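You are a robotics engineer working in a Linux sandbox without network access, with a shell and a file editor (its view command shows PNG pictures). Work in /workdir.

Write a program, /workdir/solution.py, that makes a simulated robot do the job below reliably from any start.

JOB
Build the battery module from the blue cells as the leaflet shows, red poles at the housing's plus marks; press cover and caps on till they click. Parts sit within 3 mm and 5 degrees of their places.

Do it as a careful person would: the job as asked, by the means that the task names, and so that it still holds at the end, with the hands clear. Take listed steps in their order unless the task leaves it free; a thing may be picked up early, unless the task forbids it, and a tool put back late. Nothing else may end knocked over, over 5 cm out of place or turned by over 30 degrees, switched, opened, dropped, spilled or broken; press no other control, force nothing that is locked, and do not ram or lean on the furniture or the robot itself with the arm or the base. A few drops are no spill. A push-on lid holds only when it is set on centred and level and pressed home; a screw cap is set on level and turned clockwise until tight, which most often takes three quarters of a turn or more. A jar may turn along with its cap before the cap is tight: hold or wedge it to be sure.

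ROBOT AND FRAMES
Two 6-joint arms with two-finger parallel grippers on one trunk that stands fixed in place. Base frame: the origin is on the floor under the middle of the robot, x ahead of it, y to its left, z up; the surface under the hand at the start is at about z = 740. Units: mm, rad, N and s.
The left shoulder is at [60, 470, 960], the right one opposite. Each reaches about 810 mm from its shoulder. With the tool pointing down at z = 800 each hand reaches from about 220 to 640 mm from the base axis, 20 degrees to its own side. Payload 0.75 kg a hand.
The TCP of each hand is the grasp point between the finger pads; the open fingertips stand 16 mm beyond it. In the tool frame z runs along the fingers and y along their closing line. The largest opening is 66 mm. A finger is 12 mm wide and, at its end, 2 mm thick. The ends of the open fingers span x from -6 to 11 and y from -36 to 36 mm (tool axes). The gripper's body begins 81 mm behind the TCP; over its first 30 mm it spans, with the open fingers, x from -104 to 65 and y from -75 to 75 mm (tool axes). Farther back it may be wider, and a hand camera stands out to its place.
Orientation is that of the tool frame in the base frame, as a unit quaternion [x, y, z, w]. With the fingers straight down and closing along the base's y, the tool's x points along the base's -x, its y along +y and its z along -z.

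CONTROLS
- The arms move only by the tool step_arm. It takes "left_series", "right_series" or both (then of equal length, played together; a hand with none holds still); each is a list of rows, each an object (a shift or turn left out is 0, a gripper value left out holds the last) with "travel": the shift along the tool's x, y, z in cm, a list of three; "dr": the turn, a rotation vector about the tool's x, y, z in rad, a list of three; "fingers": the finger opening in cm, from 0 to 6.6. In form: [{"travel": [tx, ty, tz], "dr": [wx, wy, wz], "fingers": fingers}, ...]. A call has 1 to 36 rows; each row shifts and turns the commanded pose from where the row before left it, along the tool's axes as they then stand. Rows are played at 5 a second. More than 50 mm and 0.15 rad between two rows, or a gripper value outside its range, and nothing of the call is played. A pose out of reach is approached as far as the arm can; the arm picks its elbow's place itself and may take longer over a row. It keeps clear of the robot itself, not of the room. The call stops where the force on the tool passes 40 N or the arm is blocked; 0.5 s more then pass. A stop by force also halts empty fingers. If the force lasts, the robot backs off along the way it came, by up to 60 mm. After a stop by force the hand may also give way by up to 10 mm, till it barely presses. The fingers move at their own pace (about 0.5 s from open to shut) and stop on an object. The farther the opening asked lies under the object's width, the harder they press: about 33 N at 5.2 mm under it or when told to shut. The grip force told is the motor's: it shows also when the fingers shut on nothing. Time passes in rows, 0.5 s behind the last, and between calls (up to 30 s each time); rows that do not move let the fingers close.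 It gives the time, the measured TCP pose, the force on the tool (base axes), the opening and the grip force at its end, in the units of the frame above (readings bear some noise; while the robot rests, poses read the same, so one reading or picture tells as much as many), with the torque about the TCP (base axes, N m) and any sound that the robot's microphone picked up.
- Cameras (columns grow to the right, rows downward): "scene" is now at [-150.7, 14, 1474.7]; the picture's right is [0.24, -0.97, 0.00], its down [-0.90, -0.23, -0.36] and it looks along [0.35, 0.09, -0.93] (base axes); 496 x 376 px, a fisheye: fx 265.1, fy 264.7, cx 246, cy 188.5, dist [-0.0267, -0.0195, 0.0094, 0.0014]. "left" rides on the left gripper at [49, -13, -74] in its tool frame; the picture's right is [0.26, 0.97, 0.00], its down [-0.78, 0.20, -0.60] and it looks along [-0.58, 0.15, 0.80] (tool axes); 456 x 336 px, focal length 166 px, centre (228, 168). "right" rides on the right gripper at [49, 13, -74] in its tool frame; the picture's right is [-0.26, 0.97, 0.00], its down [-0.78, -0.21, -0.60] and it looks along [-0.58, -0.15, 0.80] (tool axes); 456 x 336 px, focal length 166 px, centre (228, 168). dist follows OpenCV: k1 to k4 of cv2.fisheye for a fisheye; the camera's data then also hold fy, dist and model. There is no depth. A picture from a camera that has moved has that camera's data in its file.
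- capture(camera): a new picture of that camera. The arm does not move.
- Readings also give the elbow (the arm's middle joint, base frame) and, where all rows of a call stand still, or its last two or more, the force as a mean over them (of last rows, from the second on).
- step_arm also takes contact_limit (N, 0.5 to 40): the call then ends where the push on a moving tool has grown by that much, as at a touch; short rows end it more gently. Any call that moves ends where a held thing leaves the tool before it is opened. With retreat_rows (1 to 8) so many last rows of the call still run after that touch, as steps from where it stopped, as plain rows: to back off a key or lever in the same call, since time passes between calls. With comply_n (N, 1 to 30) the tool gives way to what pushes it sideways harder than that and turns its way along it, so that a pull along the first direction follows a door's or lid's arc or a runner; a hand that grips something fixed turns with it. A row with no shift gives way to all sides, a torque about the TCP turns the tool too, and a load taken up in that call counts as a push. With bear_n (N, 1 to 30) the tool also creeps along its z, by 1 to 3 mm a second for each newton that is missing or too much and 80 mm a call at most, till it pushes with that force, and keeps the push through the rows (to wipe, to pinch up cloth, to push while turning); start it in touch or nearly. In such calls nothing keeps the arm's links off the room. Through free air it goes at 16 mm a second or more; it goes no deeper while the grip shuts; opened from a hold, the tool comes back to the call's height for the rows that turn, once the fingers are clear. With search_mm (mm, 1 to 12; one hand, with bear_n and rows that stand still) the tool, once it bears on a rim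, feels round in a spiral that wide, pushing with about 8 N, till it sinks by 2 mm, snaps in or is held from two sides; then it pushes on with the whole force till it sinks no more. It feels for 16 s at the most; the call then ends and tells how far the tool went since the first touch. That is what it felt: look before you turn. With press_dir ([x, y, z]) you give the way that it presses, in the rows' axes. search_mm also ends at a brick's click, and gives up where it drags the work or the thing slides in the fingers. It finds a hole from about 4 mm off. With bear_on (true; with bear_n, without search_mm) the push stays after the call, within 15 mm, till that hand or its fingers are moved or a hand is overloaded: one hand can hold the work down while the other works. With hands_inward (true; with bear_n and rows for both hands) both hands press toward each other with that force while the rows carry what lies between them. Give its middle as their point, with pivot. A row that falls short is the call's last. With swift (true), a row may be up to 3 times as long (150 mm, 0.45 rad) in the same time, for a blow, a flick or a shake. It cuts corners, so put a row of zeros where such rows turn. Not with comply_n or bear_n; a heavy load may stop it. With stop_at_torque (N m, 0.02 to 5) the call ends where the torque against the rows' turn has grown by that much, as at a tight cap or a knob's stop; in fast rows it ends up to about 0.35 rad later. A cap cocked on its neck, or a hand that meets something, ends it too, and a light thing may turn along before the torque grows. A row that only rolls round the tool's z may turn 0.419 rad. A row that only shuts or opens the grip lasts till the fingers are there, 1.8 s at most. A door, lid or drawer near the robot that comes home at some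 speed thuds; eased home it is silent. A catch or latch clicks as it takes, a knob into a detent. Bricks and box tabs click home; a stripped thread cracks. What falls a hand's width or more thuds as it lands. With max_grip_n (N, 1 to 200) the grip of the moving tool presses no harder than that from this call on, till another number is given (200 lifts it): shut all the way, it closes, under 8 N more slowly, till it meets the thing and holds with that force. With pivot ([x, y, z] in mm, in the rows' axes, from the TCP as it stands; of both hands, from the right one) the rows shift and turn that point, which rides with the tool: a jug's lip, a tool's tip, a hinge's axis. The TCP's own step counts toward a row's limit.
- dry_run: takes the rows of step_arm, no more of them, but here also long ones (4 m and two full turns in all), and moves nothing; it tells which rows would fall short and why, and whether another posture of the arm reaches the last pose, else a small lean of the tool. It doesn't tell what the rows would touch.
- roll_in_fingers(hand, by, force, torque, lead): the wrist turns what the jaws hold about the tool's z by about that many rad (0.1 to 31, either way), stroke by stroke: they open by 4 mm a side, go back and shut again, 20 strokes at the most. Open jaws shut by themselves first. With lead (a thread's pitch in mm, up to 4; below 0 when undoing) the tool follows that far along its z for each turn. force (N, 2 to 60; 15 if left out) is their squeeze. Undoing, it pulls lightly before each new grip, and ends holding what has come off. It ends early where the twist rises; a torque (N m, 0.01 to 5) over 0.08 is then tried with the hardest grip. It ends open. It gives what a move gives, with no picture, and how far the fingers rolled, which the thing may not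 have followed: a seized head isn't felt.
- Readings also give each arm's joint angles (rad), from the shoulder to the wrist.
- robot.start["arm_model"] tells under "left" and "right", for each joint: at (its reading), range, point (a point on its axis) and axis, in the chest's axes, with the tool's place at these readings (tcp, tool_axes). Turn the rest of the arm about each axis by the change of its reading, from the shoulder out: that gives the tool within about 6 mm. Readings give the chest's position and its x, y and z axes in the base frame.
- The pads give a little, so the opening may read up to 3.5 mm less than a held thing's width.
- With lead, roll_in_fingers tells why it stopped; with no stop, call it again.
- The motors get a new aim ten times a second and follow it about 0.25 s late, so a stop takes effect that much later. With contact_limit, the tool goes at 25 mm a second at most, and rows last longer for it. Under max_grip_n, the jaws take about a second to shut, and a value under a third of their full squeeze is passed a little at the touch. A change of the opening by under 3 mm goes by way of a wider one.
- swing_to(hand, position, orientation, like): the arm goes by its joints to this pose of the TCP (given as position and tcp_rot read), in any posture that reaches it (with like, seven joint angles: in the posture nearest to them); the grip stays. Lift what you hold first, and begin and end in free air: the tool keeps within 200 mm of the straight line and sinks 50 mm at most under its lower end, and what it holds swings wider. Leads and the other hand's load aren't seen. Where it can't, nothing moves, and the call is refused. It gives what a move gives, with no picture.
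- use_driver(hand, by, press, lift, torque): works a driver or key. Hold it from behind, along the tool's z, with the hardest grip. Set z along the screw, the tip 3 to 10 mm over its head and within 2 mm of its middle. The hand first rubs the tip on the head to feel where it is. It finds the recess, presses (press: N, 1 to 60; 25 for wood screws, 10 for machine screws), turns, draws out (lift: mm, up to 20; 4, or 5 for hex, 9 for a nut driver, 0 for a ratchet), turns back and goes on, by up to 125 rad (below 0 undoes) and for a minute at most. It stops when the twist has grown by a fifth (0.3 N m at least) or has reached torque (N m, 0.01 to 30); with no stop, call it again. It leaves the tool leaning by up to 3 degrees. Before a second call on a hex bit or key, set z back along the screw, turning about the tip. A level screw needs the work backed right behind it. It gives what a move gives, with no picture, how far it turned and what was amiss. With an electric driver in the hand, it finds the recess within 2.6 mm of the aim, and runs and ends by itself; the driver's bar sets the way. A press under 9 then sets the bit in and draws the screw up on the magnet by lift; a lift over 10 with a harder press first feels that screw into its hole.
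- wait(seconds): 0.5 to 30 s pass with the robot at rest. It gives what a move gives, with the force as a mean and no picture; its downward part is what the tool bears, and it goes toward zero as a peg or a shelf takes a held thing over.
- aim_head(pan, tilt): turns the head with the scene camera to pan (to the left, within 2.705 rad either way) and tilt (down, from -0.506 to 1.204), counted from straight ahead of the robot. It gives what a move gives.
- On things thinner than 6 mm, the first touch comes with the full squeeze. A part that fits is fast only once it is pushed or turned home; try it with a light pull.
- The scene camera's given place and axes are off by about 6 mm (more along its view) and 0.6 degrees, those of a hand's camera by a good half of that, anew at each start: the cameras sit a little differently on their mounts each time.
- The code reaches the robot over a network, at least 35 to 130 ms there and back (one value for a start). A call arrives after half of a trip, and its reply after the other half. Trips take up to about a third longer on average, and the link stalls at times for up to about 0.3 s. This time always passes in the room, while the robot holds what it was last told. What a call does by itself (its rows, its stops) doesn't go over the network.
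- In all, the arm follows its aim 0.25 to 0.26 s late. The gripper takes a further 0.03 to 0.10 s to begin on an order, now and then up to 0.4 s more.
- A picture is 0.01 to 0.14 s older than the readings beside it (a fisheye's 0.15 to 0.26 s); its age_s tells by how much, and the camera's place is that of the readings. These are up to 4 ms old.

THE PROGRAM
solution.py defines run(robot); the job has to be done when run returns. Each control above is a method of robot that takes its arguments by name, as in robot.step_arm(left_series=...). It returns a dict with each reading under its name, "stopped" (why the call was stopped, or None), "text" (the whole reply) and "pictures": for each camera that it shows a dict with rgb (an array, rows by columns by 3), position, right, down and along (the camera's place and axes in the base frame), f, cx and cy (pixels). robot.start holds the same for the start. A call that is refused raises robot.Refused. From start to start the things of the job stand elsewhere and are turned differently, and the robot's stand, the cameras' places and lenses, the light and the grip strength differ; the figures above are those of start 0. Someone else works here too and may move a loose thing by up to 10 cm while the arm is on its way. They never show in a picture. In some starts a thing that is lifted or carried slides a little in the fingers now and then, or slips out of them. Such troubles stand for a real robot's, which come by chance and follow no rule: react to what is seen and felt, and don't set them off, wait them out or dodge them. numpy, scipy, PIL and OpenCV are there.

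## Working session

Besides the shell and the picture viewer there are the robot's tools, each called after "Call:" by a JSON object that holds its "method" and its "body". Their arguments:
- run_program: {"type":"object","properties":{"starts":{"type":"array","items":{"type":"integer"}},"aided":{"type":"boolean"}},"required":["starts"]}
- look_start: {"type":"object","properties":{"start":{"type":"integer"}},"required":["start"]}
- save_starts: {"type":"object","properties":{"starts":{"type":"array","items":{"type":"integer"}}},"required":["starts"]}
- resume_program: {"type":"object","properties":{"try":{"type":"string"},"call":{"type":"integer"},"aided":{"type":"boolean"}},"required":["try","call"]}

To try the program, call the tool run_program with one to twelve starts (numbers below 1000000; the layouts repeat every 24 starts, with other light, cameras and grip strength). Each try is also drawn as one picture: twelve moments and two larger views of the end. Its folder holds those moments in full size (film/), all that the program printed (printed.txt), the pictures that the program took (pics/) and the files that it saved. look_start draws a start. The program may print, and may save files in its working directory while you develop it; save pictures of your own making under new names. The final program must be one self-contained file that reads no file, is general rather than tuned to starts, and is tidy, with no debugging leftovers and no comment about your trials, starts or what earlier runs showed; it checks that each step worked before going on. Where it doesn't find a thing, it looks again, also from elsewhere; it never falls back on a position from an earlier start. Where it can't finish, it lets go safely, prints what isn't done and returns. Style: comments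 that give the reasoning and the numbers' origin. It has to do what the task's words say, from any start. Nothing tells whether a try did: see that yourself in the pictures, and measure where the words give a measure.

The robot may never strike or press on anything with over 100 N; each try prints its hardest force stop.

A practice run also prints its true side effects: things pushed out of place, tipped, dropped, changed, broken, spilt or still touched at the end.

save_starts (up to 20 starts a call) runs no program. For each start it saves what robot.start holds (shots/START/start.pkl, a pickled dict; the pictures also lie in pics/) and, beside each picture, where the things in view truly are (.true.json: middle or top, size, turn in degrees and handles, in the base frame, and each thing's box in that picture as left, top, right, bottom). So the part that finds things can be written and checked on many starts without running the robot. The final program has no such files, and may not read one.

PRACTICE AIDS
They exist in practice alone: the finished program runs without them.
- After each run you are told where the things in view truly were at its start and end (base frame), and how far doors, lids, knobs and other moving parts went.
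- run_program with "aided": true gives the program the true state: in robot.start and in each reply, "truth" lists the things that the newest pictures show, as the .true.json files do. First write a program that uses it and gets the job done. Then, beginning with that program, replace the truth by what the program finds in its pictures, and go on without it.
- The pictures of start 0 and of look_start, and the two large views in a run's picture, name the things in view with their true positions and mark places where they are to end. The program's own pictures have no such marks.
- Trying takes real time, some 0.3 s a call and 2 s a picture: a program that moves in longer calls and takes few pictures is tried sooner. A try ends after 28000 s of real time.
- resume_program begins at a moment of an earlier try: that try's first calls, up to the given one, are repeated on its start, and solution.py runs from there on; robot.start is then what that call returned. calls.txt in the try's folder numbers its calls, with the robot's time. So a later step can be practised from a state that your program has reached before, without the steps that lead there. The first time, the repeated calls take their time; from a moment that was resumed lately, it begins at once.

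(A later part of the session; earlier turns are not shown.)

```bash
cd /workdir; cat src/d_world.py
```

```text
# ---------------------------------------------------------------------------------------------------- what is known where

MOUNTS = {side: shift((48.6, -sign * 12.85, -73.8)) @ turn(Z, sign * 165.165 * DEG) @ turn(Y, 36.63 * DEG)
          @ turn(Z, -np.pi / 2) for side, sign in zip(SIDES, (1, -1))}      # the hand cameras as the task gives them

# An arm's 24 errors: the zero of each joint, the place of its base, a lasting twist of the tool, and a drifting one for
# whatever changes with posture and load. Their sizes were measured by comparing readings with pictures.
DRIFT = spread(0.7, 0.15)
ARM_DOUBT = np.r_[np.array([1.2, 0.6, 0.6, 3, 3, 4]) * DEG, spread((5, 5, 2.5), 0.35), spread((1, 1, 2), 0.35), DRIFT]
CAMERA_DOUBT = {"left": ARM_DOUBT, "right": ARM_DOUBT, "scene": spread((5, 5, 9), 0.6)}
CAMERA_SLOTS = {"left": np.arange(24), "right": np.arange(24, 48), "scene": np.arange(48, 54)}
MOST_THINGS = 24

# How the work station is furnished, seen from the housing (x, y, degrees). The pictures refine these places.
NEIGHBOURS = ((TRAY, -305, -20, 0), (RACK, 300, 95, 0), (BIN, 440, 360, 2), (CLIPBOARD, -520, 360, 86))


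@dataclass(eq=False)
class Thing:
    kind: Kind
    pose: np.ndarray            # in the base frame; while held, in the tool's
    slots: np.ndarray           # its rows in the filter
    hand: str = None
    built_in: bool = False

    @property
    def middle(self):
        return apply(self.pose, self.kind.shape.middle[None])[0]


class Relief:
    """The height of everything on the table, on a 1 mm grid."""
    CORNER, SIZE = np.array([100, -800]), np.array([900, 1600])
    RADII = np.array([0, 2, 4, 8, 16, 32], np.uint8)

    def __init__(self, things):
        self.heights = np.zeros(self.SIZE, np.uint8)
        for thing in things:
            shape = thing.kind.shape
            for corners, planes in zip(shape.solids, shape.planes):
                self.add_solid(apply(thing.pose, corners), planes @ inv(thing.pose))
        self.widened = None

    def add_solid(self, corners, planes):
        low = np.clip(np.floor(corners[:, :2].min(0)).astype(int) - self.CORNER, 0, self.SIZE - 1)
        high = np.clip(np.ceil(corners[:, :2].max(0)).astype(int) - self.CORNER + 1, low + 1, self.SIZE)
        patch = self.heights[low[0]:high[0], low[1]:high[1]]
        mask = np.zeros_like(patch)
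        outline = cv2.convexHull(np.round(corners[:, :2] - self.CORNER - low)[:, ::-1].astype(np.int32))
        cv2.fillConvexPoly(mask, outline, 1)
        x, y = np.ogrid[low[0]:high[0], low[1]:high[1]]
        top = np.full(patch.shape, corners[:, 2].max())
        for a, b, c, d in planes[planes[:, 2] > 0.25]:
            top = np.minimum(top, -(a * (x + self.CORNER[0]) + b * (y + self.CORNER[1]) + d) / c)
        np.maximum(patch, np.clip(top - TABLE + 0.5, 0, 255).astype(np.uint8) * mask, out=patch)

    def cells(self, points):
        index = np.clip(points[..., :2] + (0.5 - self.CORNER), 0, self.SIZE - 1).astype(int)
        return index[..., 0], index[..., 1]

    def height(self, points):
        return TABLE + self.heights[self.cells(points)]

    def around(self, points):
        """The greatest height within each of RADII."""
        if self.widened is None:
            self.widened = np.stack([cv2.dilate(self.heights, cv2.getStructuringElement(
                cv2.MORPH_ELLIPSE if radius < 10 else cv2.MORPH_RECT, (2 * radius + 1,) * 2))
                for radius in self.RADII.tolist()], -1)
        return self.widened[self.cells(points)]

    def clearance(self, points):
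        """About how far each point is from anything, up to 32 mm; below 0 inside."""
        above = (points[..., 2:] - TABLE).astype(np.float32) - self.around(points)
        return np.minimum(above, self.RADII).max(-1)


class World:
    """The things on the table and the errors of arms and cameras, with their joint covariance."""

    def __init__(self):
        self.things, self.mat = [], None
        self.mounts = dict(MOUNTS)
        self.errors = {camera: np.zeros(len(slots)) for camera, slots in CAMERA_SLOTS.items()}
        self.seen_at = {side: np.zeros(6) for side in SIDES}
        self.covariance = np.zeros((54 + 6 * MOST_THINGS,) * 2)
        self.rng = np.random.default_rng(0)
        self.doubt_cameras()

    # ---- bookkeeping

    def reset(self, slots, doubt):
        self.covariance[slots], self.covariance[:, slots] = 0, 0
        self.covariance[slots, slots] = doubt ** 2

    def doubt_cameras(self, share=1):
        for camera, slots in CAMERA_SLOTS.items():
            self.reset(slots, CAMERA_DOUBT[camera] * (share if camera in SIDES else 1))

    def doubt(self, thing, doubt, afresh=True):
        """Sets or widens the uncertainty of a thing; doubt is about its middle, in the axes its pose is given in."""
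        if afresh:
            self.reset(thing.slots, np.zeros(6))
        carry = adjoint(inv(thing.pose) @ shift(thing.middle)) * doubt
        self.covariance[np.ix_(thing.slots, thing.slots)] += carry @ carry.T

    def doubt_loose(self, thing):
        """The uncertainty of a thing just found. One that lies flat on the mat has its height and tilt from the mat."""
        flat = (thing.kind in FIXTURES or thing.kind not in (CELL, CARRIER) and thing.pose[2, 2] > 0.99999
                and abs(thing.pose[2, 3] - TABLE) < 0.1)
        self.doubt(thing, spread((6, 6, 0.2), (0.1, 0.1, 6)) if flat else spread(4, 5))

    def add(self, kind, pose):
        taken = {thing.slots[0] for thing in self.things}
        first = next(slot for slot in range(54, len(self.covariance), 6) if slot not in taken)
        thing = Thing(kind, pose, np.arange(first, first + 6))
        self.things.append(thing)
        self.doubt_loose(thing)
        return thing

    def all_of(self, kind):
        return [thing for thing in self.things if thing.kind is kind]

    def relief(self, *without):
        return Relief([thing for thing in self.things if not thing.hand and thing not in without])

    # ---- the arms as they truly are

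    def ends(self, side):
        errors = self.errors[side]
        return shift(SHOULDER[side]) @ twist(errors[6:12]), twist(errors[12:18] + errors[18:])

    def tool(self, side, joints):
        base, tip = self.ends(side)
        return base @ chain(joints + self.errors[side][:6])[-1] @ tip

    def joints(self, side, tool):
        """What the joints have to read for the tool truly to be at these poses."""
        base, tip = self.ends(side)
        joints = solve_joints(inv(base) @ tool @ inv(tip)) - self.errors[side][:6]
        return (joints + np.pi) % (2 * np.pi) - np.pi

    def place_camera(self, picture):
        """Updates the picture's pose. Returns how its errors move the camera, as twists in the camera's axes."""
        side = picture.camera
        if side == "scene":
            picture.pose = picture.told @ twist(self.errors[side])
            return np.eye(6)
        tool = self.tool(side, picture.joints)
        picture.pose = tool @ self.mounts[side]
        return adjoint(inv(self.mounts[side])) @ np.c_[
            jacobian(picture.joints + self.errors[side][:6]), adjoint(inv(tool) @ self.ends(side)[0]), np.eye(6), np.eye(6)]

    # ---- fitting to pictures

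    def seen_from(self, picture, thing):
        return inv(self.mounts[thing.hand] if thing.hand else picture.pose) @ thing.pose

    def scene(self, picture, things=None):
        """The things, the mat and the camera's own fingers, posed as the camera sees them."""
        scene = [(thing.kind.shape, self.seen_from(picture, thing))
                 for thing in (self.things if things is None else things)]
        scene.append((self.mat, inv(picture.pose)))
        return scene + (self.fingers(picture) if picture.camera in SIDES else [])

    def fingers(self, picture):
        return [(shape, inv(self.mounts[picture.camera]) @ shift(sign * picture.gap / 2 * Y))
                for shape, sign in zip(FINGERS, both(1))]

    def backdrop(self, picture, without=None, around=None):
        return Backdrop(picture, self.scene(picture, [thing for thing in self.things if thing is not without]), around)

    def fit_mount(self, pictures):
        """Finds where a hand camera sits from the outline of its fingers: a grid search, then an edge fit."""
        mount = self.mounts[pictures[0].camera] = self.mounts[pictures[0].camera].copy()

        def blades():
            for picture in pictures:
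                scene = self.fingers(picture)
                for index, (_, pose) in enumerate(scene):
                    points, across, paints = picture.outline(scene, index)
                    tip = (paints[0] != paints[1]) & (points[:, 2] > -15)
                    yield picture, pose, (points[tip], across[tip], paints[:, tip])

        offsets, contrast = grid(np.arange(-9, 10), np.arange(-9, 10), np.arange(-12, 13, 2)), 0
        for picture, pose, (points, across, paints) in blades():
            light = cv2.GaussianBlur(np.log(picture.rgb.max(2) + np.float32(20)), (0, 0), 1.2)
            outward = 1.5 * across * np.where(paints[0] == FINGER, 1, -1)[:, None]
            pixels = picture.project(apply(pose, points) - (offsets @ mount[:3, :3])[:, None])
            outer, inner = (cv2.remap(light, (pixels + step).astype(np.float32), None, cv2.INTER_LINEAR)
                            for step in (outward, -outward))
            contrast = contrast + np.clip(outer - inner, -0.3, 0.4).sum(1)
        mount[:3, 3] += offsets[contrast.argmax()]
        for reach in (3, 2, 2):
            equations = [picture.edge_equations(pose, outline, reach) for picture, pose, outline in blades()]
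            mount[:3, 3] -= np.linalg.solve(sum(e[0] for e in equations)[:3, :3], sum(e[1] for e in equations)[:3])

    def aim_roughly(self, picture, covariance):
        """The twist of the camera, drawn from its covariance, under which the known things' paints fit best."""
        rays = picture.rays(grid(np.arange(1, picture.size[0], 3), np.arange(1, picture.size[1], 3)))
        depth, paint, _ = cast(self.scene(picture), rays)
        paints = paint.reshape(-1, len(range(1, picture.size[1], 3))).astype(np.uint8)
        fingers = cv2.resize((paints.T == FINGER).astype(np.float32), tuple(picture.size))
        border = cv2.morphologyEx(np.where(np.isin(paints, (UNKNOWN, FINGER)), MAT, paints), cv2.MORPH_GRADIENT,
                                  np.ones((5, 5))).ravel() > 0
        chosen = self.rng.permutation(np.flatnonzero(border & ~np.isin(paint, (UNKNOWN, FINGER))))[:900]
        if len(chosen) < 100:
            return np.zeros(6)
        points, paint = rays[chosen] * depth[chosen, None], paint[chosen]
        best, root = np.zeros((1, 6)), np.linalg.cholesky(covariance)
        for count, scale, blur in ((2500, 1.4, 4), (600, 0.4, 3), (600, 0.25, 2), (400, 0.12, 1), (400, 0.06, 1)):
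            soft = np.array([cv2.GaussianBlur(fit * (1 - fingers) + 140 * fingers, (0, 0), blur) for fit in picture.fits])
            steps = np.r_[best, np.resize(best, (count, 6)) + scale * self.rng.normal(size=(count, 6)) @ root.T]
            pixels = picture.project(apply(inv(twist(steps)).astype(np.float32), points.astype(np.float32)))
            column, row = np.moveaxis(np.clip(pixels + 0.5, 0, picture.size - 1).astype(int), -1, 0)
            score = np.where(picture.inside(pixels), soft[paint, row, column], 140).mean(1)
            best = steps[np.argsort(0.1 * (np.linalg.solve(root, steps.T) ** 2).sum(0) - score)[:12]]
        return best[0]

    def drift(self, picture):
        """The drifting error fades into a new one as the joints move, over about 1 rad."""
        side = picture.camera
        kept = 0.98 * np.exp(-np.linalg.norm(picture.joints - self.seen_at[side]))
        slots, self.seen_at[side] = CAMERA_SLOTS[side][18:], picture.joints
        self.errors[side][18:] *= kept
        self.covariance[slots] *= kept
        self.covariance[:, slots] *= kept
        self.covariance[slots, slots] += (1 - kept ** 2) * DRIFT ** 2

    def observe(self, picture, without=()):
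        """One update of the filter: the edges of all known things are drawn onto those of the picture.

        Returns for each thing in view the share of its edges that the picture bears out.
        """
        camera, own = picture.camera, CAMERA_SLOTS[picture.camera]
        if camera in SIDES:
            self.drift(picture)
        things = [thing for thing in self.things if thing not in without]
        errors, poses = self.errors[camera], [thing.pose for thing in things]
        change, prior = np.zeros(len(self.covariance)), self.covariance
        moves = self.place_camera(picture)
        vague = moves @ prior[np.ix_(own, own)] @ moves.T
        if camera in SIDES and np.sqrt(np.trace(vague[3:, 3:])) > 0.8 * DEG:
            change[own] = prior[np.ix_(own, own)] @ moves.T @ np.linalg.solve(vague, self.aim_roughly(picture, vague))
        # Neighbouring edge points err alike, and the shapes are not exact: no single picture pins a thing down better
        # than to 0.15 mm and 0.15 degrees.
        floor = np.diag(spread(0.15, 0.15) ** -2)
        for turn_number, reach in enumerate((5, 4, 3, 2, 2)):
            self.errors[camera] = errors + change[own]
            for thing, pose in zip(things, poses):
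                thing.pose = pose @ twist(change[thing.slots])
            moves = self.place_camera(picture)
            scene = self.scene(picture, things)
            if turn_number in (0, 2):
                outlines = [picture.outline(scene, index) for index in range(len(things))]
            weight, pull, agreement = np.zeros_like(prior), np.zeros_like(change), {}
            for thing, (_, pose), outline in zip(things, scene, outlines):
                if len(outline[0]) < 8:
                    continue
                matrix, vector, agreement[thing] = picture.edge_equations(pose, outline, reach)
                if reach < 4 and agreement[thing] < 0.25:
                    continue
                soften = floor @ np.linalg.inv(floor + matrix)
                rows = np.zeros((6, len(prior)))
                rows[:, thing.slots] = np.eye(6)
                if not thing.hand:
                    rows[:, own] = -adjoint(inv(pose)) @ moves
                weight += rows.T @ soften @ matrix @ rows
                pull += rows.T @ soften @ vector
            posterior = np.linalg.solve(np.eye(len(prior)) + prior @ weight, prior)
            change = posterior @ (pull + weight @ change)
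        self.covariance = (posterior + posterior.T) / 2
        self.errors[camera] = errors
        for name, slots in CAMERA_SLOTS.items():
            self.errors[name] = self.errors[name] + change[slots]
        for thing in self.things:
            thing.pose = (poses[things.index(thing)] if thing in things else thing.pose) @ twist(change[thing.slots])
        self.place_camera(picture)
        return agreement

    # ---- finding things

    def find_mat(self, picture):
        """Outlines the mat in a scene picture and notes where it shows bare."""
        places = grid(np.arange(100, 1000, 4), np.arange(-800, 800, 4), [TABLE])
        pixels = picture.project(apply(inv(picture.pose), places))
        self.bare = ((picture.fit(MAT, pixels) > 0.5) & picture.inside(pixels)).reshape(225, 400).astype(np.uint8)
        wide = cv2.morphologyEx(self.bare, cv2.MORPH_OPEN, np.ones((5, 5))).ravel() > 0
        if wide.sum() < 5000:
            raise Setback("the mat is not in view")
        outline = cv2.approxPolyDP(cv2.convexHull(places[wide, :2].astype(np.float32)), 8, True)[:, 0]
        self.mat = Shape([(np.array([(x, y, z) for x, y in outline for z in (TABLE - 5, TABLE - 0.3)]), MAT)])

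    def on_mat(self, points, border=0):
        sides = self.mat.planes[0][np.abs(self.mat.planes[0][:, 2]) < 0.5]
        return (points[..., :2] @ sides[:, :2].T + sides[:, 3] < -border).all(-1)

    def best_pose(self, kind, backdrops, place, rests, support):
        """Tries a kind of thing near a place, lying in each given way. Returns the pose, its gain and its area."""
        shape, count = kind.shape, 240
        jitter = np.r_[np.ones(2) * (3 + 0.2 * shape.radius), 0]
        found = []
        for rest in rests:
            seeds = kind.resting(rest, (*place[:2], support) + jitter * self.rng.normal(size=(count, 3)),
                                 np.linspace(0, 2 * np.pi, count))
            found.append(climb(shape, backdrops, seeds, np.r_[0.6 * jitter, 0, 0, 12 * DEG], self.rng,
                               10 if len(rests) == 1 else 6))
        return max(found, key=lambda result: result[1])

    def polish(self, kind, backdrops, pose, gain, area):
        """Lets a part tilt and rise as well, and tries the poses that look almost the same. Returns the best."""
        shape = kind.shape
        if not kind.lookalikes:
            free = climb(shape, backdrops, pose[None].repeat(4, 0), spread(3, 10), self.rng)
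            return free[0] if free[1] > gain + 0.25 * area else pose
        pose = climb(shape, backdrops, pose[None].repeat(12, 0), spread(5, 9), self.rng)[0]
        poses = [climb(shape, backdrops, (pose @ change)[None].repeat(3, 0), spread(2, 3), self.rng, 5)[0]
                 for change in kind.lookalikes]
        return max(poses, key=lambda pose: sum(backdrop.exact_score(kind, pose)[0] for backdrop in backdrops))

    def find(self, kind, backdrops, near=None, unusual=False):
        """Looks in the pictures for one more thing of a kind, and adds it to the world and the backdrops.

        Places are ranked by how much of the kind's paint all pictures show there; the best few are tried in full.
        """
        relief = self.relief()
        xs, ys = np.arange(180, 790, 4), np.arange(-660, 680, 4)
        if near is not None:
            xs, ys = (np.arange(c - near[1], c + near[1], 3) for c in near[0][:2])
        places = grid(xs, ys, [0])
        support = relief.height(places) if kind in SMALL else np.full(len(places), TABLE)
        size = min(kind.shape.radius / 4, 16) / (xs[1] - xs[0])
        votes = []
        for level in {CELL: (14, 50), HOUSING: (30,)}.get(kind, (np.clip(kind.shape.middle[2], 4, 12),)):
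            places[:, 2] = support + level
            gains = weights = 0
            for backdrop in backdrops:
                gain, density = backdrop.gain(apply(backdrop.view, places).astype(np.float32), kind.paint)
                gains, weights = gains + np.maximum(gain, -0.3) * np.sqrt(density), weights + np.sqrt(density)
            vote = (gains / (weights + 0.3 + 0.03 * len(backdrops))).reshape(len(xs), len(ys))
            # Paint that goes on beyond the size of the part belongs to something else.
            votes.append(cv2.GaussianBlur(vote, (0, 0), size) - cv2.GaussianBlur(vote, (0, 0), 4 * size).clip(0))
        possible = self.on_mat(places, -10)
        if kind in SMALL:       # the next work station's things begin about 600 mm from the housing
            possible &= np.abs(places[:, 1] - self.all_of(HOUSING)[0].middle[1]) < 560
        if kind in SMALL and near is None:      # the housing's marks and clamps would pass for small parts
            possible &= (np.abs(apply(inv(self.all_of(HOUSING)[0].pose), places)[:, :2]) > (135, 50)).any(1)
        votes = np.where(possible, np.max(votes, 0).ravel(), -1)
        best, reach = None, 0.7 * kind.shape.radius + 8
        for _ in range(5):
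            place = places[votes.argmax()]
            if votes.max() < -0.12:
                break
            votes[np.linalg.norm(places - place, axis=1) < reach] = -1
            sights = np.array([backdrop.gain(apply(backdrop.view, place + 10 * Z[None]), kind.paint)[1][0]
                               for backdrop in backdrops])
            views = [backdrops[index] for index in np.argsort(-sights)[:6] if sights[index] > 0]
            if not views:
                continue
            floor = relief.height(place + grid(*[(-4, 0, 4)] * 2, [0])).min() if kind in SMALL else TABLE
            found = self.best_pose(kind, views, place, kind.rests if unusual else kind.rests[:kind.usual], floor)
            pose = found[0] if kind in FIXTURES else self.polish(kind, views, *found)
            gain, area, forfeit = sum(backdrop.exact_score(kind, pose) for backdrop in views)
            quality = (gain - 2 * forfeit) / (area + 20 + 6 * len(backdrops))
            if best is None or quality > best[0]:
                best = quality, pose
            if quality > (0.5 if kind.count > 1 else 0.75):
                break
        if best is None or best[0] < 0.1:
            return None
        thing = self.add(kind, best[1])
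        thing.quality = best[0]
        for backdrop in backdrops:
            backdrop.draw([(kind.shape, backdrop.view @ thing.pose)])
        return thing

    def presence(self, thing, pictures):
        """How well the pictures bear out that the thing is where it is believed to be, from -1 to 1."""
        shape, gain, area = thing.kind.shape, 0, 20
        for picture in pictures:
            pose = picture.pose @ self.seen_from(picture, thing)
            backdrop = self.backdrop(picture, thing, (apply(pose, shape.middle[None])[0], shape.radius))
            gain, area = backdrop.exact_score(thing.kind, pose)[:2] + (gain, area)
        return gain / area

    def reacquire(self, thing, picture):
        """Edges pull a thing in only from about 3 mm away; if its paints fit much better farther off, it goes there."""
        shape, pose = thing.kind.shape, picture.pose @ self.seen_from(picture, thing)
        backdrop = self.backdrop(picture, thing, (apply(pose, shape.middle[None])[0], shape.radius + 15))
        found = climb(shape, [backdrop], pose[None].repeat(6, 0), spread(4, 7), self.rng, 8)[0]
        (before, area, _), (after, _, _) = (backdrop.exact_score(thing.kind, guess) for guess in (pose, found))
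        if after > before + 0.3 * area + 20:
            thing.pose = thing.pose @ inv(pose) @ found
            self.doubt(thing, spread(3, 5))

    def find_station(self, picture):
        """Finds mat and housing in a scene picture, then the fixtures that stand round the housing."""
        self.find_mat(picture)
        backdrop = self.backdrop(picture)
        housing = self.find(HOUSING, [backdrop])
        if not housing:
            raise Setback("the housing is not in view")
        if housing.pose[0, 1] < 0:      # its marks are too small to tell from here; they face the worker's side
            housing.pose = housing.pose @ turn(Z, np.pi)
        for _ in range(3):
            housing.pose = climb(HOUSING.shape, [self.backdrop(picture, housing)], housing.pose[None].repeat(12, 0),
                                 spread((8, 8, 0), (0, 0, 5)), self.rng)[0]
        self.observe(picture)
        for kind, x, y, yaw in NEIGHBOURS:
            self.add(kind, housing.pose @ shift((x, y, -6)) @ turn(Z, yaw * DEG))
        doubt = spread((45, 45, 0), (0, 0, 10))
        seeds = housing.pose @ shift((20, 290, -6)) @ twist(doubt * self.rng.normal(size=(400, 6)))
        self.add(LEAFLET, climb(LEAFLET.shape, [self.backdrop(picture)], seeds, doubt / 2, self.rng)[0])
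        self.observe(picture)

    def find_parts(self, pictures, kinds=PARTS, unusual=False):
        """Looks in the pictures for all parts that are still missing."""
        backdrops = [self.backdrop(picture) for picture in pictures]
        for kind in kinds:
            while len(self.all_of(kind)) < kind.count and self.find(kind, backdrops, unusual=unusual):
                pass

    def take_stock(self, pictures):
        """From a first round of pictures: the cameras' mounts, the arms' errors and the parts.

        The large parts sharpen the cameras' poses, which in turn brings out the small ones.
        """
        for side in SIDES:
            self.fit_mount([picture for picture in pictures if picture.camera == side][:5])
        for kinds in ((CELL, CARRIER, COVER), PARTS, ()):
            for picture in pictures:
                self.observe(picture)
            if not kinds:
                break
            for picture in pictures:
                self.place_camera(picture)
            self.things = [thing for thing in self.things
                           if thing.kind in FIXTURES or self.presence(thing, pictures) > 0.4]
            self.find_parts(pictures, kinds)
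            # The same pictures are about to be used again; what they told before must not count twice.
            self.doubt_cameras(1 / 3)
            for thing in self.things:
                self.doubt_loose(thing)
```

```bash
cd /workdir; cat src/e_plans.py src/f_arms.py
```

```text
# ------------------------------------------------------------------------------------------------------------- planning

TIP = np.array([3.5, 0, 16.3])      # midway between the fingertips, in the tool's axes
HOVER = 45.0                        # a grasp is looked at from this far above, and a part is lifted as far
HOPELESS = 100.0                    # costs from here on mean that it can't be done
STOP_COST = 3.0                     # what putting a part down on the way is worth avoiding

BODY = np.vstack([grid(both(17), np.linspace(-75, 75, 7), (-78, -100)),          # the bar that the fingers slide on
                  grid((45, 63), both(24), (-79, -100)),                         # the two cameras
                  grid((-45, -72, -95, -118), both(22), (-92, -137)),
                  disc(0, 0, 36, (-135, -170, -200, -235), 6)])                 # the wrist


def hand_points(*gaps):
    """Points on the outside of the hand with the fingers at these gaps; the fingers taper toward their tips."""
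    back, across, outer, sign, gap = grid((0, 4, 8, 13, 19, 26, 34, 44, 56, 70), (-1, 0, 1), (0, 1), both(1), gaps).T
    thickness = np.where(outer, np.minimum(2.5 + 0.44 * back, 24), 0.1 * back)
    fingers = np.c_[TIP[0] + across * np.minimum(5.5 + 0.38 * back, 29), sign * (gap / 2 + thickness), TIP[2] - back]
    return np.vstack([fingers, BODY]).astype(np.float32)


@dataclass(eq=False)
class Grasps:
    """Grasps of one width. Rough ones hold a part well enough to move it on the mat, but not to build it in."""
    poses: np.ndarray           # of the tool, in the part's axes
    costs: np.ndarray
    width: float
    opening: float
    rough: bool = False

    def only(self, chosen):
        return replace(self, poses=self.poses[chosen], costs=self.costs[chosen])


def pinches(tips, yaws, leans, width, opening, cost=0.0, rolls=(0,), rough=False):
    """Grasps with the fingertips at given points of the part, the hand leaning about the closing line.

    A leaning or rolled hand dips one corner of its fingertips, so it is set higher by as much.
    """
    index, yaw, lean, roll = grid(range(len(tips)), yaws, np.union1d(leans, np.negative(leans)), rolls).T
    tips = np.array(tips, float)[index.astype(int)]
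    tips[:, 2] += 5 * np.abs(np.sin(lean * DEG)) + width / 2 * np.abs(np.sin(roll * DEG))
    poses = shift(tips) @ turn(Z, yaw * DEG) @ turn(X, roll * DEG) @ turn(Y, lean * DEG) @ DOWN @ shift(-TIP)
    return Grasps(poses, cost + (lean / 40) ** 2 + (tips[:, 0] / 50) ** 2 + (roll / 12) ** 2, width, opening, rough)


LEANS = (0, 12, 22, 30, 38, 45, 55, 65)
ROLLS = (-27, -20, -10, 0, 10, 20, 27)
STRAP_GRASPS = [pinches([(0, 0, 1.5)], (0, 180), LEANS, 12.8, 22),
                pinches([(0, 0, 3.5)], (90, 270), LEANS, 8.6, 15, 0.7),
                pinches([(0, 0, 3.5)], range(0, 360, 10), range(0, 70, 5), 14, 21, 3, ROLLS, True)]
CAP_GRASPS = [pinches([(0, 0, 6)], range(0, 360, 20), LEANS[::2], 15.5, 26),
              pinches([(0, 0, 7)], range(0, 360, 10), range(0, 70, 5), 15.5, 24, 3, ROLLS, True)]
SKEW = np.add.outer((0, 180), (-14, -7, 0, 7, 14)).ravel()
GRASPS = {CELL: [pinches([(0, 0, 71)], (0, 180), LEANS + (75,), 56, 66),
                 pinches([(-5, 0, 79), (5, 0, 79)], (0, 180), LEANS, 56, 66, 1.5),
                 pinches([(0, 0, 71)], (90, 270), LEANS, 25, 36, 0.5),
                 pinches(grid([0], [0], (25, 45, 65)), SKEW, range(0, 180, 10), 57, 66, 3, (-14, -7, 0, 7, 14), True)],
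          CARRIER: [pinches(grid((-60, -30, 0, 30, 60), [0], [0.8]), (0, 180), LEANS[:4], 58.4, 66),
                    pinches(grid(range(-90, 91, 15), [0], [0.8]), SKEW, LEANS[:6], 59, 66, 3, rough=True)],
          COVER: [pinches(grid((-50, -25, 0, 25, 50), [0], [4]), (0, 180), LEANS[:5], 58.2, 66),
                  pinches(grid(range(-60, 61, 15), [0], [4]), SKEW, LEANS[:6], 59, 66, 3, (-7, 0, 7), True)],
          COPPER_STRAP: STRAP_GRASPS, SILVER_STRAP: STRAP_GRASPS, RED_CAP: CAP_GRASPS, BLACK_CAP: CAP_GRASPS}


def effort(world, relief, side, grasps, poses, lift=HOVER):
    """The cost of holding a part by each grasp (rows) at each pose (columns), with room to rise from there."""
    tools = (poses @ grasps.poses[:, None]).reshape(-1, 4, 4)
    hard = np.maximum(strain(world.joints(side, tools)), strain(world.joints(side, shift(lift * Z) @ tools)))
    hard += 10 * ramp(np.abs(tools[:, 2, 1]), 0.4, 1)       # one finger much above the other can't pass the part
    points = hand_points(grasps.width, grasps.opening)
    wanted = 5 + 0.15 * (TIP[2] - points[:, 2])             # the hand's place is known best at the fingertips
    worst, mean = np.ones((2, len(tools)))
    reached = np.flatnonzero(hard < 1.3)
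    for batch in np.array_split(reached, len(reached) // 1000 + 1):
        room = relief.clearance(apply(tools[batch].astype(np.float32), points))
        tight = np.clip((wanted - room) / (wanted + 1), 0, 2)
        worst[batch], mean[batch] = tight.max(1), (tight ** 2).mean(1)
    beyond = np.maximum(hard, worst)
    costs = 2 * hard ** 2 + 8 * worst ** 6 + 10 * mean + HOPELESS * beyond * (beyond >= 1)
    return costs.reshape(len(grasps.poses), len(poses)) + grasps.costs[:, None] / 2


def free_places(world, relief, kind, count):
    """Random poses in which a part could be put down on the mat with 8 mm to spare all round."""
    rests = kind.rests[:3 if kind is CELL else 1]
    housing = world.all_of(HOUSING)[0].middle
    places = world.rng.uniform((200, housing[1] - 450, TABLE), (650, housing[1] + 450, TABLE), (count, 3))
    poses = np.concatenate([kind.resting(rest, part, world.rng.uniform(0, 2 * np.pi, len(part))) for rest, part
                            in zip(rests, np.split(places, [count // 2, count * 3 // 4][:len(rests) - 1]))])
    spots = apply(poses, kind.shape.spots[::6])
    return poses[(world.on_mat(spots, 12) & (relief.around(spots)[..., 3] == 0)).all(1)]


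@dataclass
class Leg:
    """One pick and one place; without a stop the part goes to its place in the module."""
    cost: float
    part: Thing
    side: str
    grasp: Grasps
    stop: np.ndarray = None


def plan(world, parts, goals, lift, later=None):
    """The first leg of the cheapest way to bring one of the parts to one of the goals, with stops on the mat.

    With later, the relief as it will be when the part's turn comes, the leg only takes it to a better place to wait.
    """
    holds = [(side, grasps) for side in SIDES for grasps in GRASPS[parts[0].kind]]

    def table(relief, poses, rise=HOVER):
        return np.vstack([effort(world, relief, side, grasps, poses, rise) for side, grasps in holds])

    picks = []
    for part in parts:
        relief = world.relief(part)
        spots = apply(part.pose, part.kind.shape.spots)
        picks.append(table(relief, part.pose[None])[:, 0] + 30 * np.mean(relief.height(spots) > spots[:, 2].max() + 1))
    # Of the many rough grasps only the few that suit the pick best are followed up.
    picks, first, kept = np.array(picks), 0, []
    for index, (side, grasps) in enumerate(holds):
        best = np.argsort(picks[:, first:first + len(grasps.poses)].min(0))[:8 if grasps.rough else None]
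        holds[index], kept, first = (side, grasps.only(best)), kept + list(first + best), first + len(grasps.poses)
    picks, rows = picks[:, kept], [(side, grasps.only([k])) for side, grasps in holds for k in range(len(grasps.poses))]
    relief = world.relief(*[part for part in parts if np.linalg.norm(part.pose[:3, 3] - goals[0, :3, 3]) < 25])
    home = table(relief, goals, lift).min(1) + [HOPELESS * grasp.rough for _, grasp in rows]
    onward, via = home + (10 * HOPELESS if later else 0), [None] * len(rows)
    for count, enough in ((1500, STOP_COST + 4), (6000, HOPELESS)):
        if (picks + onward).min() < enough:
            break
        stops = free_places(world, later or relief, parts[0].kind, count)
        at_stop = table(later or relief, stops)
        for _ in range(3):
            through = at_stop + (at_stop + np.minimum(home, onward)[:, None]).min(0) + STOP_COST
            for row in np.flatnonzero(through.min(1, initial=np.inf) < onward):
                onward[row], via[row] = through[row].min(), stops[through[row].argmin()]
    costs = picks + onward
    index, row = np.unravel_index(costs.argmin(), costs.shape)
    return Leg(costs.min(), parts[index], *rows[row], via[row])


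def route(world, side, start, end, points):
    """Joint angles from one posture to another. Both ends are raised until the points on the tool pass freely."""
    relief = world.relief()

    def raised(joints):
        """The tool straight above, leaning outward as far as the arm's reach demands."""
        tool = world.tool(side, joints)
        axis = unit(np.cross(tool[:3, 3] - SHOULDER[side], Z))
        postures = [joints]
        for height in (40, 80, 130, 190):
            options = world.joints(side, shift(tool[:3, 3] + height * Z) @ turn(axis, np.arange(0, 50, 4) * DEG)
                                   @ frame(tool[:3, :3]))
            usable = (strain(options) < 0.9) & (np.abs(options - postures[-1]).max(1) < 1.2)
            if usable.any():
                postures.append(options[usable.argmax()])
        return postures

    def through(postures):
        return np.vstack([postures[0]] + [np.linspace(a, b, int(np.abs(b - a).max() / 0.04) + 2)[1:]
                                          for a, b in zip(postures, postures[1:])])

    def cost(path):
        room = relief.clearance(apply(world.tool(side, path).astype(np.float32), points)).min(1)
        return 0.02 * len(path) + (ramp(room, 30, 0) ** 2).sum() + 20 * (room < 0).sum()

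    up, down = raised(start), raised(end)
    return min((through(up[:a + 1] + down[b::-1]) for a in range(len(up)) for b in range(len(down))), key=cost)


# ----------------------------------------------------------------------------------------------------------------- arms
# A joint comes to rest off its command: by SAG for each N m of weight, and short by its friction. Both were fitted to
# readings, with these masses (link, place, kg), and are added to the rows in advance.

MASSES = ((1, 0.7 * UPPER_ARM, 0.79), (2, 105 * Z, 0.32), (3, -45 * Z, 0.41), (4, 40 * Z, 0.115), (5, (-10, 0, 95), 0.65))
SAG = np.array([0, 2.5, 3.7, 12, 10, 0]) / 1000
FRICTION = np.array([6.5, 1, 5.5, 1.5, 1.5, 4.5]) / 1000
LOAD_FRICTION = np.array([0, 1.4, 0, 0, 0, 0]) / 1000
BRISK, GENTLE, CREEP = 36.0, 14.0, 4.0      # mm a row; 300 mm count as 1 rad


def torques(joints, load):
    frames, total = chain(joints), np.zeros(joints.shape)
    for last, place, mass in MASSES + ((5, HAND * Z, load),):
        centre = apply(frames[last], np.array([place], float))[..., 0, :]
        for joint in range(last + 1):
            moment = np.cross(centre - frames[joint][..., :3, 3], -9.81e-3 * mass * Z)
            total[..., joint] += (frames[joint][..., :3, :3] @ AXES[joint] * moment).sum(-1)
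    return total


def eased(length):
    """Stations along a way of so many full rows, with a soft start and a softer end."""
    for count in range(1, 99):
        speeds = np.minimum(1, np.minimum(np.arange(1, count + 1) / 2.5, np.arange(count, 0, -1) / 4))
        if speeds.sum() >= length:
            return np.cumsum(speeds) * length / speeds.sum()


class Arm:
    """Moves one arm in true poses: the world's estimate of its errors and its sag and friction are allowed for."""

    def __init__(self, robot, world, side):
        self.robot, self.world, self.side = robot, world, side
        self.reply, self.palette = robot.start, Palette()
        self.held, self.friction = None, np.ones(6)
        self.aim = self.command(self.joints, 0)

    @property
    def joints(self):
        return read_joints(self.reply, self.side)

    @property
    def tool(self):
        return self.world.tool(self.side, self.joints)

    @property
    def gap(self):
        return self.reply[self.side + "_finger_gap"]

    def command(self, joints, ways):
        """What to command for the joints to arrive at these angles, each coming from the given way (-1 to 1)."""
        weight = torques(joints, self.held.kind.mass if self.held else 0)
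        return joints - SAG * weight + ways * self.friction * (FRICTION + LOAD_FRICTION * np.abs(weight))

    def call(self, rows, **options):
        self.reply = self.robot.step_arm(**{self.side + "_series": rows}, **options)
        return self.reply["stopped"]

    def play(self, path, pace, opening=None, **options):
        """Follows joint angles in rows. Returns why a call was stopped, if one was."""
        path = np.vstack([self.joints, path])
        tools = chain(path)[-1]
        steps = untwist(inv(tools[:-1]) @ tools[1:])
        lengths = np.maximum(np.linalg.norm(steps[:, :3], axis=1), 300 * np.linalg.norm(steps[:, 3:], axis=1)) / pace
        marks = np.r_[0, np.cumsum(lengths + 1e-9)]
        calls = int(marks[-1] / 30) + 1
        for number in range(calls):
            stations = number * marks[-1] / calls + eased(marks[-1] / calls)
            targets = np.array([np.interp(stations, marks, angles) for angles in path.T]).T
            # A joint that has less than 1.5 mrad to go is left in the middle of its friction, where it stays put.
            ways = [np.zeros(6)]
            for change in np.diff(targets, axis=0, prepend=self.joints[None]):
                ways.append(np.clip(ways[-1] + change / 0.0015, -1, 1))
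            aims = np.vstack([self.aim, self.command(targets, np.array(ways[1:]))])
            tools = chain(aims)[-1]
            rows = [{"travel": (step[:3] / 10).tolist(), "dr": step[3:].tolist()}
                    for step in untwist(inv(tools[:-1]) @ tools[1:])] + [{}]
            if opening is not None:
                rows[0]["fingers"] = opening / 10
            stopped = self.call(rows, **options)
            self.aim, self.miss, self.way = aims[-1], self.joints - targets[-1], ways[-1]
            if stopped:
                self.aim = self.command(self.joints, 0)
                return stopped
        return None

    def learn(self):
        """After a free move: what is left of the miss lies in the believed command or in the friction."""
        self.aim = self.aim + 0.5 * self.miss * np.abs(self.way)
        self.friction = np.clip(self.friction - 0.08 * self.miss * self.way / (FRICTION + 4 * LOAD_FRICTION), 0.4, 2)

    def line(self, pose):
        start = self.tool
        return self.world.joints(self.side, start @ twist(np.outer(np.arange(1, 13) / 12, untwist(inv(start) @ pose))))

    def move(self, path, pace=GENTLE, opening=None):
        """A move through free air."""
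        stopped = self.play(path, pace, opening)
        if stopped:
            raise Setback(f"the {self.side} arm was stopped: {stopped}")
        self.learn()

    def off(self, pose, points):
        """How far points that ride on the tool are from where this pose of it would have them."""
        return apply(self.tool, points) - apply(pose, points)

    def settle(self, pose, points, within, pace=GENTLE):
        """Goes straight to a pose, and again while the points miss; each call scatters anew by about 0.6 mm."""
        for _ in range(4):
            if np.linalg.norm(self.off(pose, points) / within, axis=1).max() < 1:
                return
            self.move(self.line(pose), pace)

    def travel(self, pose, opening=None):
        points = hand_points(self.gap, self.gap if opening is None else opening)
        if self.held:
            points = np.vstack([points, apply(self.held.pose, self.held.kind.shape.spots[::4])])
        self.move(route(self.world, self.side, self.joints, self.world.joints(self.side, pose), points)[1:], BRISK, opening)

    def grip(self, opening):
        self.call([{"fingers": opening / 10}, {}])

    def capture(self):
        data = self.robot.capture(camera=self.side)["pictures"][self.side]
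        picture = Picture(self.side, data, self.palette, self.reply)
        self.world.place_camera(picture)
        return picture
```

```bash
cd /workdir; cat src/g_job.py; cat dev/tplan.py
```

```text
# ------------------------------------------------------------------------------------------------------------- the job

def hand_pose(side, x, y, z, yaw, lean):
    """A pose given for the left hand, mirrored for the right one."""
    sign = 1 if side == "left" else -1
    return shift((x, sign * y, z)) @ turn(Z, sign * yaw * DEG) @ turn(Y, -lean * DEG) @ DOWN


PARKED = (220, 560, 1080, 30, 0)
# Views that between them show the whole mat from two sides or more, and turn every joint so that its zero can be told.
TOUR = ((370, 140, 980, -15, 8), (330, 110, 970, -125, -5), (470, 250, 980, -90, 10), (520, 110, 980, -50, 28),
        (600, 230, 1020, -15, 22), (560, 330, 1020, 110, -8), (540, 450, 1020, 0, 0), (350, 400, 990, 20, -12),
        (300, 300, 990, -140, -15))
FINGERTIPS = TIP + grid([0], both(10), [0])


@dataclass(eq=False)
class Step:
    """One part of the leaflet, at its place in the housing's axes."""
    kind: Kind
    place: tuple
    yaws: tuple                 # degrees; all of these are right
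    entry: float                # how far above its place it first meets the module
    part: Thing = None

    @property
    def lift(self):
        return 112 if self.kind is CELL else 25     # a cell has to pass over the studs of the others


def leaflet():
    """Cells 1, 3 and 5 red pole forward, 2, 4 and 6 the other way; the straps then join all six in a row."""
    steps = [Step(CELL, (SLOTS[slot], 0, FLOOR), (180 * (slot % 2),), 45) for slot in (0, 2, 4, 1, 3, 5)]
    steps.append(Step(CARRIER, (0, 0, 94), (0,), 11))
    steps += [Step(COPPER_STRAP, (x, POLE, 98.7), (0, 180), 6.5) for x in (-60, 0, 60)]
    steps += [Step(COPPER_STRAP, (x, -POLE, 98.7), (0, 180), 6.5) for x in both(30)]
    steps += [Step(SILVER_STRAP, (x, -POLE, 98.7), (0, 180), 13.5) for x in both(90)]
    steps.append(Step(COVER, (0, 0, 98), (0, 180), 10))
    return steps + [Step(kind, (x, -POLE, 100.7), tuple(range(0, 360, 20)), 11.5)
                    for kind, x in zip((RED_CAP, BLACK_CAP), both(END_STUD))]


class Job:
    def __init__(self, robot):
        self.robot, self.world, self.palette = robot, World(), Palette()
        self.arms = {side: Arm(robot, self.world, side) for side in SIDES}
        self.steps = leaflet()

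    # ---- looking

    def park(self, side):
        arm, pose = self.arms[side], hand_pose(side, *PARKED)
        if np.abs(arm.off(pose, FINGERTIPS)).max() > 40:
            arm.travel(pose)

    def use(self, side):
        """Only one arm is over the table at a time."""
        self.park(SIDES[side == "left"])
        return self.arms[side]

    def overview(self):
        for side in SIDES:
            self.park(side)
        picture = Picture("scene", self.robot.capture(camera="scene")["pictures"]["scene"], self.palette, None)
        self.world.place_camera(picture)
        return picture

    def tour(self):
        for side in SIDES:
            arm = self.use(side)
            for view in TOUR:
                arm.travel(hand_pose(side, *view), 66)
                yield arm.capture()

    def survey(self):
        self.robot.aim_head(pan=0.05, tilt=0.85)
        picture = self.overview()
        self.world.find_station(picture)
        self.world.take_stock([picture, *self.tour()])

    def look(self, arm, part):
        """Measures a part, and all else in view, with the hand's camera. Returns whether the part is there."""
        world, picture = self.world, arm.capture()
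        world.doubt(part, spread(1, 1.5), afresh=False)
        for thing in world.things:
            if thing.kind in PARTS:
                world.doubt(thing, spread((0.1, 0.1, 0.02), (0.03, 0.03, 0.1)), afresh=False)
        world.reacquire(part, picture)
        world.observe(picture)
        return world.presence(part, [picture]) > 0.2

    # ---- where parts belong

    def places(self, step):
        """The poses at which a step's part may end."""
        housing = self.world.all_of(HOUSING)[0].pose
        pose = shift(step.place)
        studs = [apply(inv(housing) @ done.part.pose, np.array(points, float)) for done in self.steps if done.part
                 for points in {CELL: [grid([0], both(POLE), [96])], CARRIER: [grid(both(END_STUD), [-POLE], [10])]}.get(done.kind, [])]
        if step.kind is not CELL:
            holes = {CARRIER: grid(SLOTS, both(POLE)), COVER: grid(both(END_STUD), [-POLE])}.get(
                step.kind, grid(both(PITCH / 2), [0]) if step.kind.count > 1 else np.zeros((1, 2)))
            if studs:
                studs = np.vstack(studs)[:, :2]
                misses = studs[None] - (holes + step.place[:2])[:, None]
                misses = misses[np.arange(len(holes)), np.linalg.norm(misses, axis=2).argmin(1)]
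                if np.abs(misses).max() < 6:
                    rows = np.vstack([[(1, 0, -y), (0, 1, x)] for x, y in holes])
                    x, y, yaw = np.linalg.lstsq(rows, misses.ravel(), rcond=None)[0]
                    pose = pose @ shift((x, y, 0)) @ turn(Z, yaw)
        return housing @ pose @ turn(Z, np.array(step.yaws) * DEG)

    # ---- handling

    def pick(self, leg):
        arm, part, grasp = self.use(leg.side), leg.part, leg.grasp.poses[0]
        planned = part.pose @ grasp
        arm.travel(shift(HOVER * Z) @ planned, leg.grasp.opening)
        if not self.look(arm, part):
            self.world.things.remove(part)
            raise Setback(f"the {part.kind.name} is not where it was")
        if np.abs(apply(part.pose @ grasp, FINGERTIPS) - apply(planned, FINGERTIPS)).max() > 6:
            raise Setback(f"the {part.kind.name} has moved")
        arm.settle(shift(HOVER * Z) @ part.pose @ grasp, FINGERTIPS, 3)
        arm.settle(part.pose @ grasp, FINGERTIPS, (1.5, 1.5, 0.8))
        arm.grip(0)
        # The jaws centre the part and square it to their faces; along the faces it stays as it lay.
        slip = untwist(inv(arm.tool) @ part.pose @ grasp) * (1, 0, 1, 0, 1, 0)
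        part.pose, part.hand, arm.held = twist(slip) @ inv(grasp), arm.side, part
        self.world.doubt(part, spread((1, 0.5, 1), (1.5, 3, 1.5)))
        if abs(arm.gap - leg.grasp.width + 1) > 5:
            raise Setback(f"the fingers shut to {arm.gap:.1f} mm, not on the {part.kind.name}")
        arm.move(arm.line(shift(HOVER * Z) @ arm.tool))
        self.check_hold(arm)
        return arm

    def check_hold(self, arm):
        if not self.look(arm, arm.held):
            raise Setback(f"the {arm.held.kind.name} is not in the hand")

    def let_go(self, arm, opening):
        """Opens the fingers, rises, and looks at the part where it stays."""
        part, tool = arm.held, arm.tool
        part.pose, part.hand, arm.held = tool @ part.pose, None, None
        self.world.doubt(part, spread(1, 1.5))
        arm.grip(opening)
        arm.move(arm.line(shift(HOVER * Z) @ tool))
        return self.look(arm, part)

    def put_down(self, arm, leg):
        part = arm.held
        arm.travel(shift(HOVER * Z) @ leg.stop @ inv(part.pose))
        self.check_hold(arm)
        arm.settle(shift(0.5 * Z) @ leg.stop @ inv(part.pose), apply(part.pose, part.kind.shape.corners), (3, 3, 1.2))
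        self.let_go(arm, leg.grasp.opening)

    def build_in(self, arm, leg, step):
        world, part = self.world, arm.held
        held = replace(leg.grasp, poses=inv(part.pose)[None])
        choice = effort(world, world.relief(), arm.side, held, self.places(step), step.lift)[0].argmin()

        def above(height):
            return shift(height * Z) @ self.places(step)[choice] @ inv(part.pose)

        def foot():
            corners = part.kind.shape.solids[0]
            return apply(part.pose, corners[corners[:, 2] <= corners[:, 2].min()])

        arm.travel(above(step.lift))
        self.check_hold(arm)
        arm.settle(above(step.lift), foot(), 2)
        arm.settle(above(step.entry + 4), foot(), 1.5)
        self.check_hold(arm)
        arm.settle(above(step.entry + 4), foot(), (0.5, 0.5, 1.5))
        for height in (step.entry - 12, -1) if step.kind is CELL else (-2,):
            arm.play(arm.line(above(height)), GENTLE if height == -1 else CREEP)
            print("   down", height, arm.off(above(0), foot()).mean(0).round(1))
            if arm.off(above(max(height, 0)), foot())[:, 2].mean() > 2.5:
                print("   SEARCH")
                arm.call([{}], bear_n=8, search_mm=4, press_dir=(-arm.tool[2, :3]).tolist())
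                arm.aim = arm.command(arm.joints, 0)
                print("   down", height, arm.off(above(0), foot()).mean(0).round(1), arm.reply["text"][:300])
        if step.kind in (COVER, RED_CAP, BLACK_CAP):
            arm.call([{}] * 8, bear_n=20, press_dir=(-arm.tool[2, :3]).tolist())
            arm.aim = arm.command(arm.joints, 0)
            print("   pressed", arm.off(above(0), foot()).mean(0).round(1), arm.reply["text"][:300])
        self.let_go(arm, leg.grasp.opening)
        error = untwist(inv(self.places(step)[choice]) @ part.pose)
        print("   RESULT", part.kind.name, error[:3].round(1), (error[3:] / DEG).round(1))
        step.part, part.built_in = part, True

    def do(self, step):
        for _ in range(6):
            parts = [part for part in self.world.all_of(step.kind) if not part.built_in]
            try:
                leg = plan(self.world, parts, self.places(step), step.lift)
                print("LEG", step.kind.name, leg.part.middle.round(), leg.side, round(leg.cost, 1), leg.stop is not None,
                      leg.grasp.rough, leg.grasp.poses[0][:3, 1:3].T.round(2).tolist())
                arm = self.pick(leg)
                if leg.stop is None:
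                    return self.build_in(arm, leg, step)
                self.put_down(arm, leg)
            except Setback as setback:
                print("SETBACK", setback)
                for arm in self.arms.values():
                    if arm.held:
                        self.let_go(arm, 66)


def run(robot):
    job = Job(robot)
    job.survey()
    for step in job.steps:
        job.do(step)
    for side in SIDES:
        job.park(side)
from tsurvey import *
KN={k.name:k for k in FIXTURES+PARTS}
def world(s):
    D=pickle.load(open(f'/tmp/w{s}.pkl','rb'));w=World();w.errors=D[-1];w.mat=Shape([(D[-2],MAT)])
    for n,p in D[:-3]: w.add(KN[n],p)
    return w
def steps(H):
    S=[(CELL,[shift((SLOTS[k],0,4))@turn(Z,np.pi*(k%2))],112) for k in (0,2,4,1,3,5)]+[(CARRIER,[shift((0,0,94))],25)]
    two=lambda x,y:[shift((x,y,98.7))@turn(Z,a) for a in(0,np.pi)]
    S+=[(COPPER_STRAP,two(x,y),25) for x,y in((-60,16),(0,16),(60,16),(-30,-16),(30,-16))]+[(SILVER_STRAP,two(x,-16),25) for x in(-90,90)]
    S+=[(COVER,two(0,0),25)]+[(k,[shift((x,-16,101))@turn(Z,a*DEG) for a in range(0,360,20)],25) for k,x in((RED_CAP,-105),(BLACK_CAP,105))]
    return [(k,H@np.array(g),l) for k,g,l in S]
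def tag(l):
    g=l.grasp.poses[0]
    return l.side[0]+('%d'%round(np.degrees(np.arccos(np.clip(-g[2,2],-1,1)))) if l.stop is None else '')+('~' if l.grasp.rough else "x" if abs(g[0,1])>.9 and 'cap' not in l.part.kind.name else '')
if __name__=='__main__':
  for s in eval(sys.argv[1]):
    w=world(s);H=w.all_of(HOUSING)[0].pose;t0=time.time();o=[];S=steps(H)
    module=[Thing(k,g[0],None) for k,g,l in S]
    for part in sorted([t for t in w.things if t.kind in PARTS and t.kind is not CELL],key=lambda t:t.kind in SMALL):
        later=Relief([t for t in w.things if t is not part and t.kind is not CELL and (t.kind is not CARRIER)]+module)
        c=min(effort(w,later,side,g,part.pose[None]).min() for side in SIDES for g in GRASPS[part.kind])
        if c>9:
            k,goals,lift=[x for x in S if x[0] is part.kind][0]
            l=plan(w,[part],goals,lift,Relief([t for t in w.things if t is not part]+module))
            o.append(f'[{k.name}{part.middle[:2].round()} {c:.0f} {tag(l)}:{l.cost:.0f}'+('!!]' if l.cost>=HOPELESS else ']'))
            if l.cost<HOPELESS: part.pose=l.stop
    for kind,goals,lift in S:
        parts=[t for t in w.all_of(kind) if not t.built_in];txt=''
        if not parts: o.append('none');continue
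        for leg in range(5):
            l=plan(w,parts,goals,lift);part=l.part
            if leg==0: c0=l.cost;p0=part.middle
            txt+=tag(l)
            if l.stop is None or l.cost>=HOPELESS: break
            part.pose=l.stop;parts=[part]
        part.pose=goals[0];part.built_in=True
        o.append(f'{txt}' + (f':{c0:.0f}' if c0>15 else '')+(f'!!{kind.name}{p0.round()}' if c0>=HOPELESS else ''))
    print(s,H[:2,3].round(),'%.0fs'%(time.time()-t0),' '.join(o),flush=True)
```

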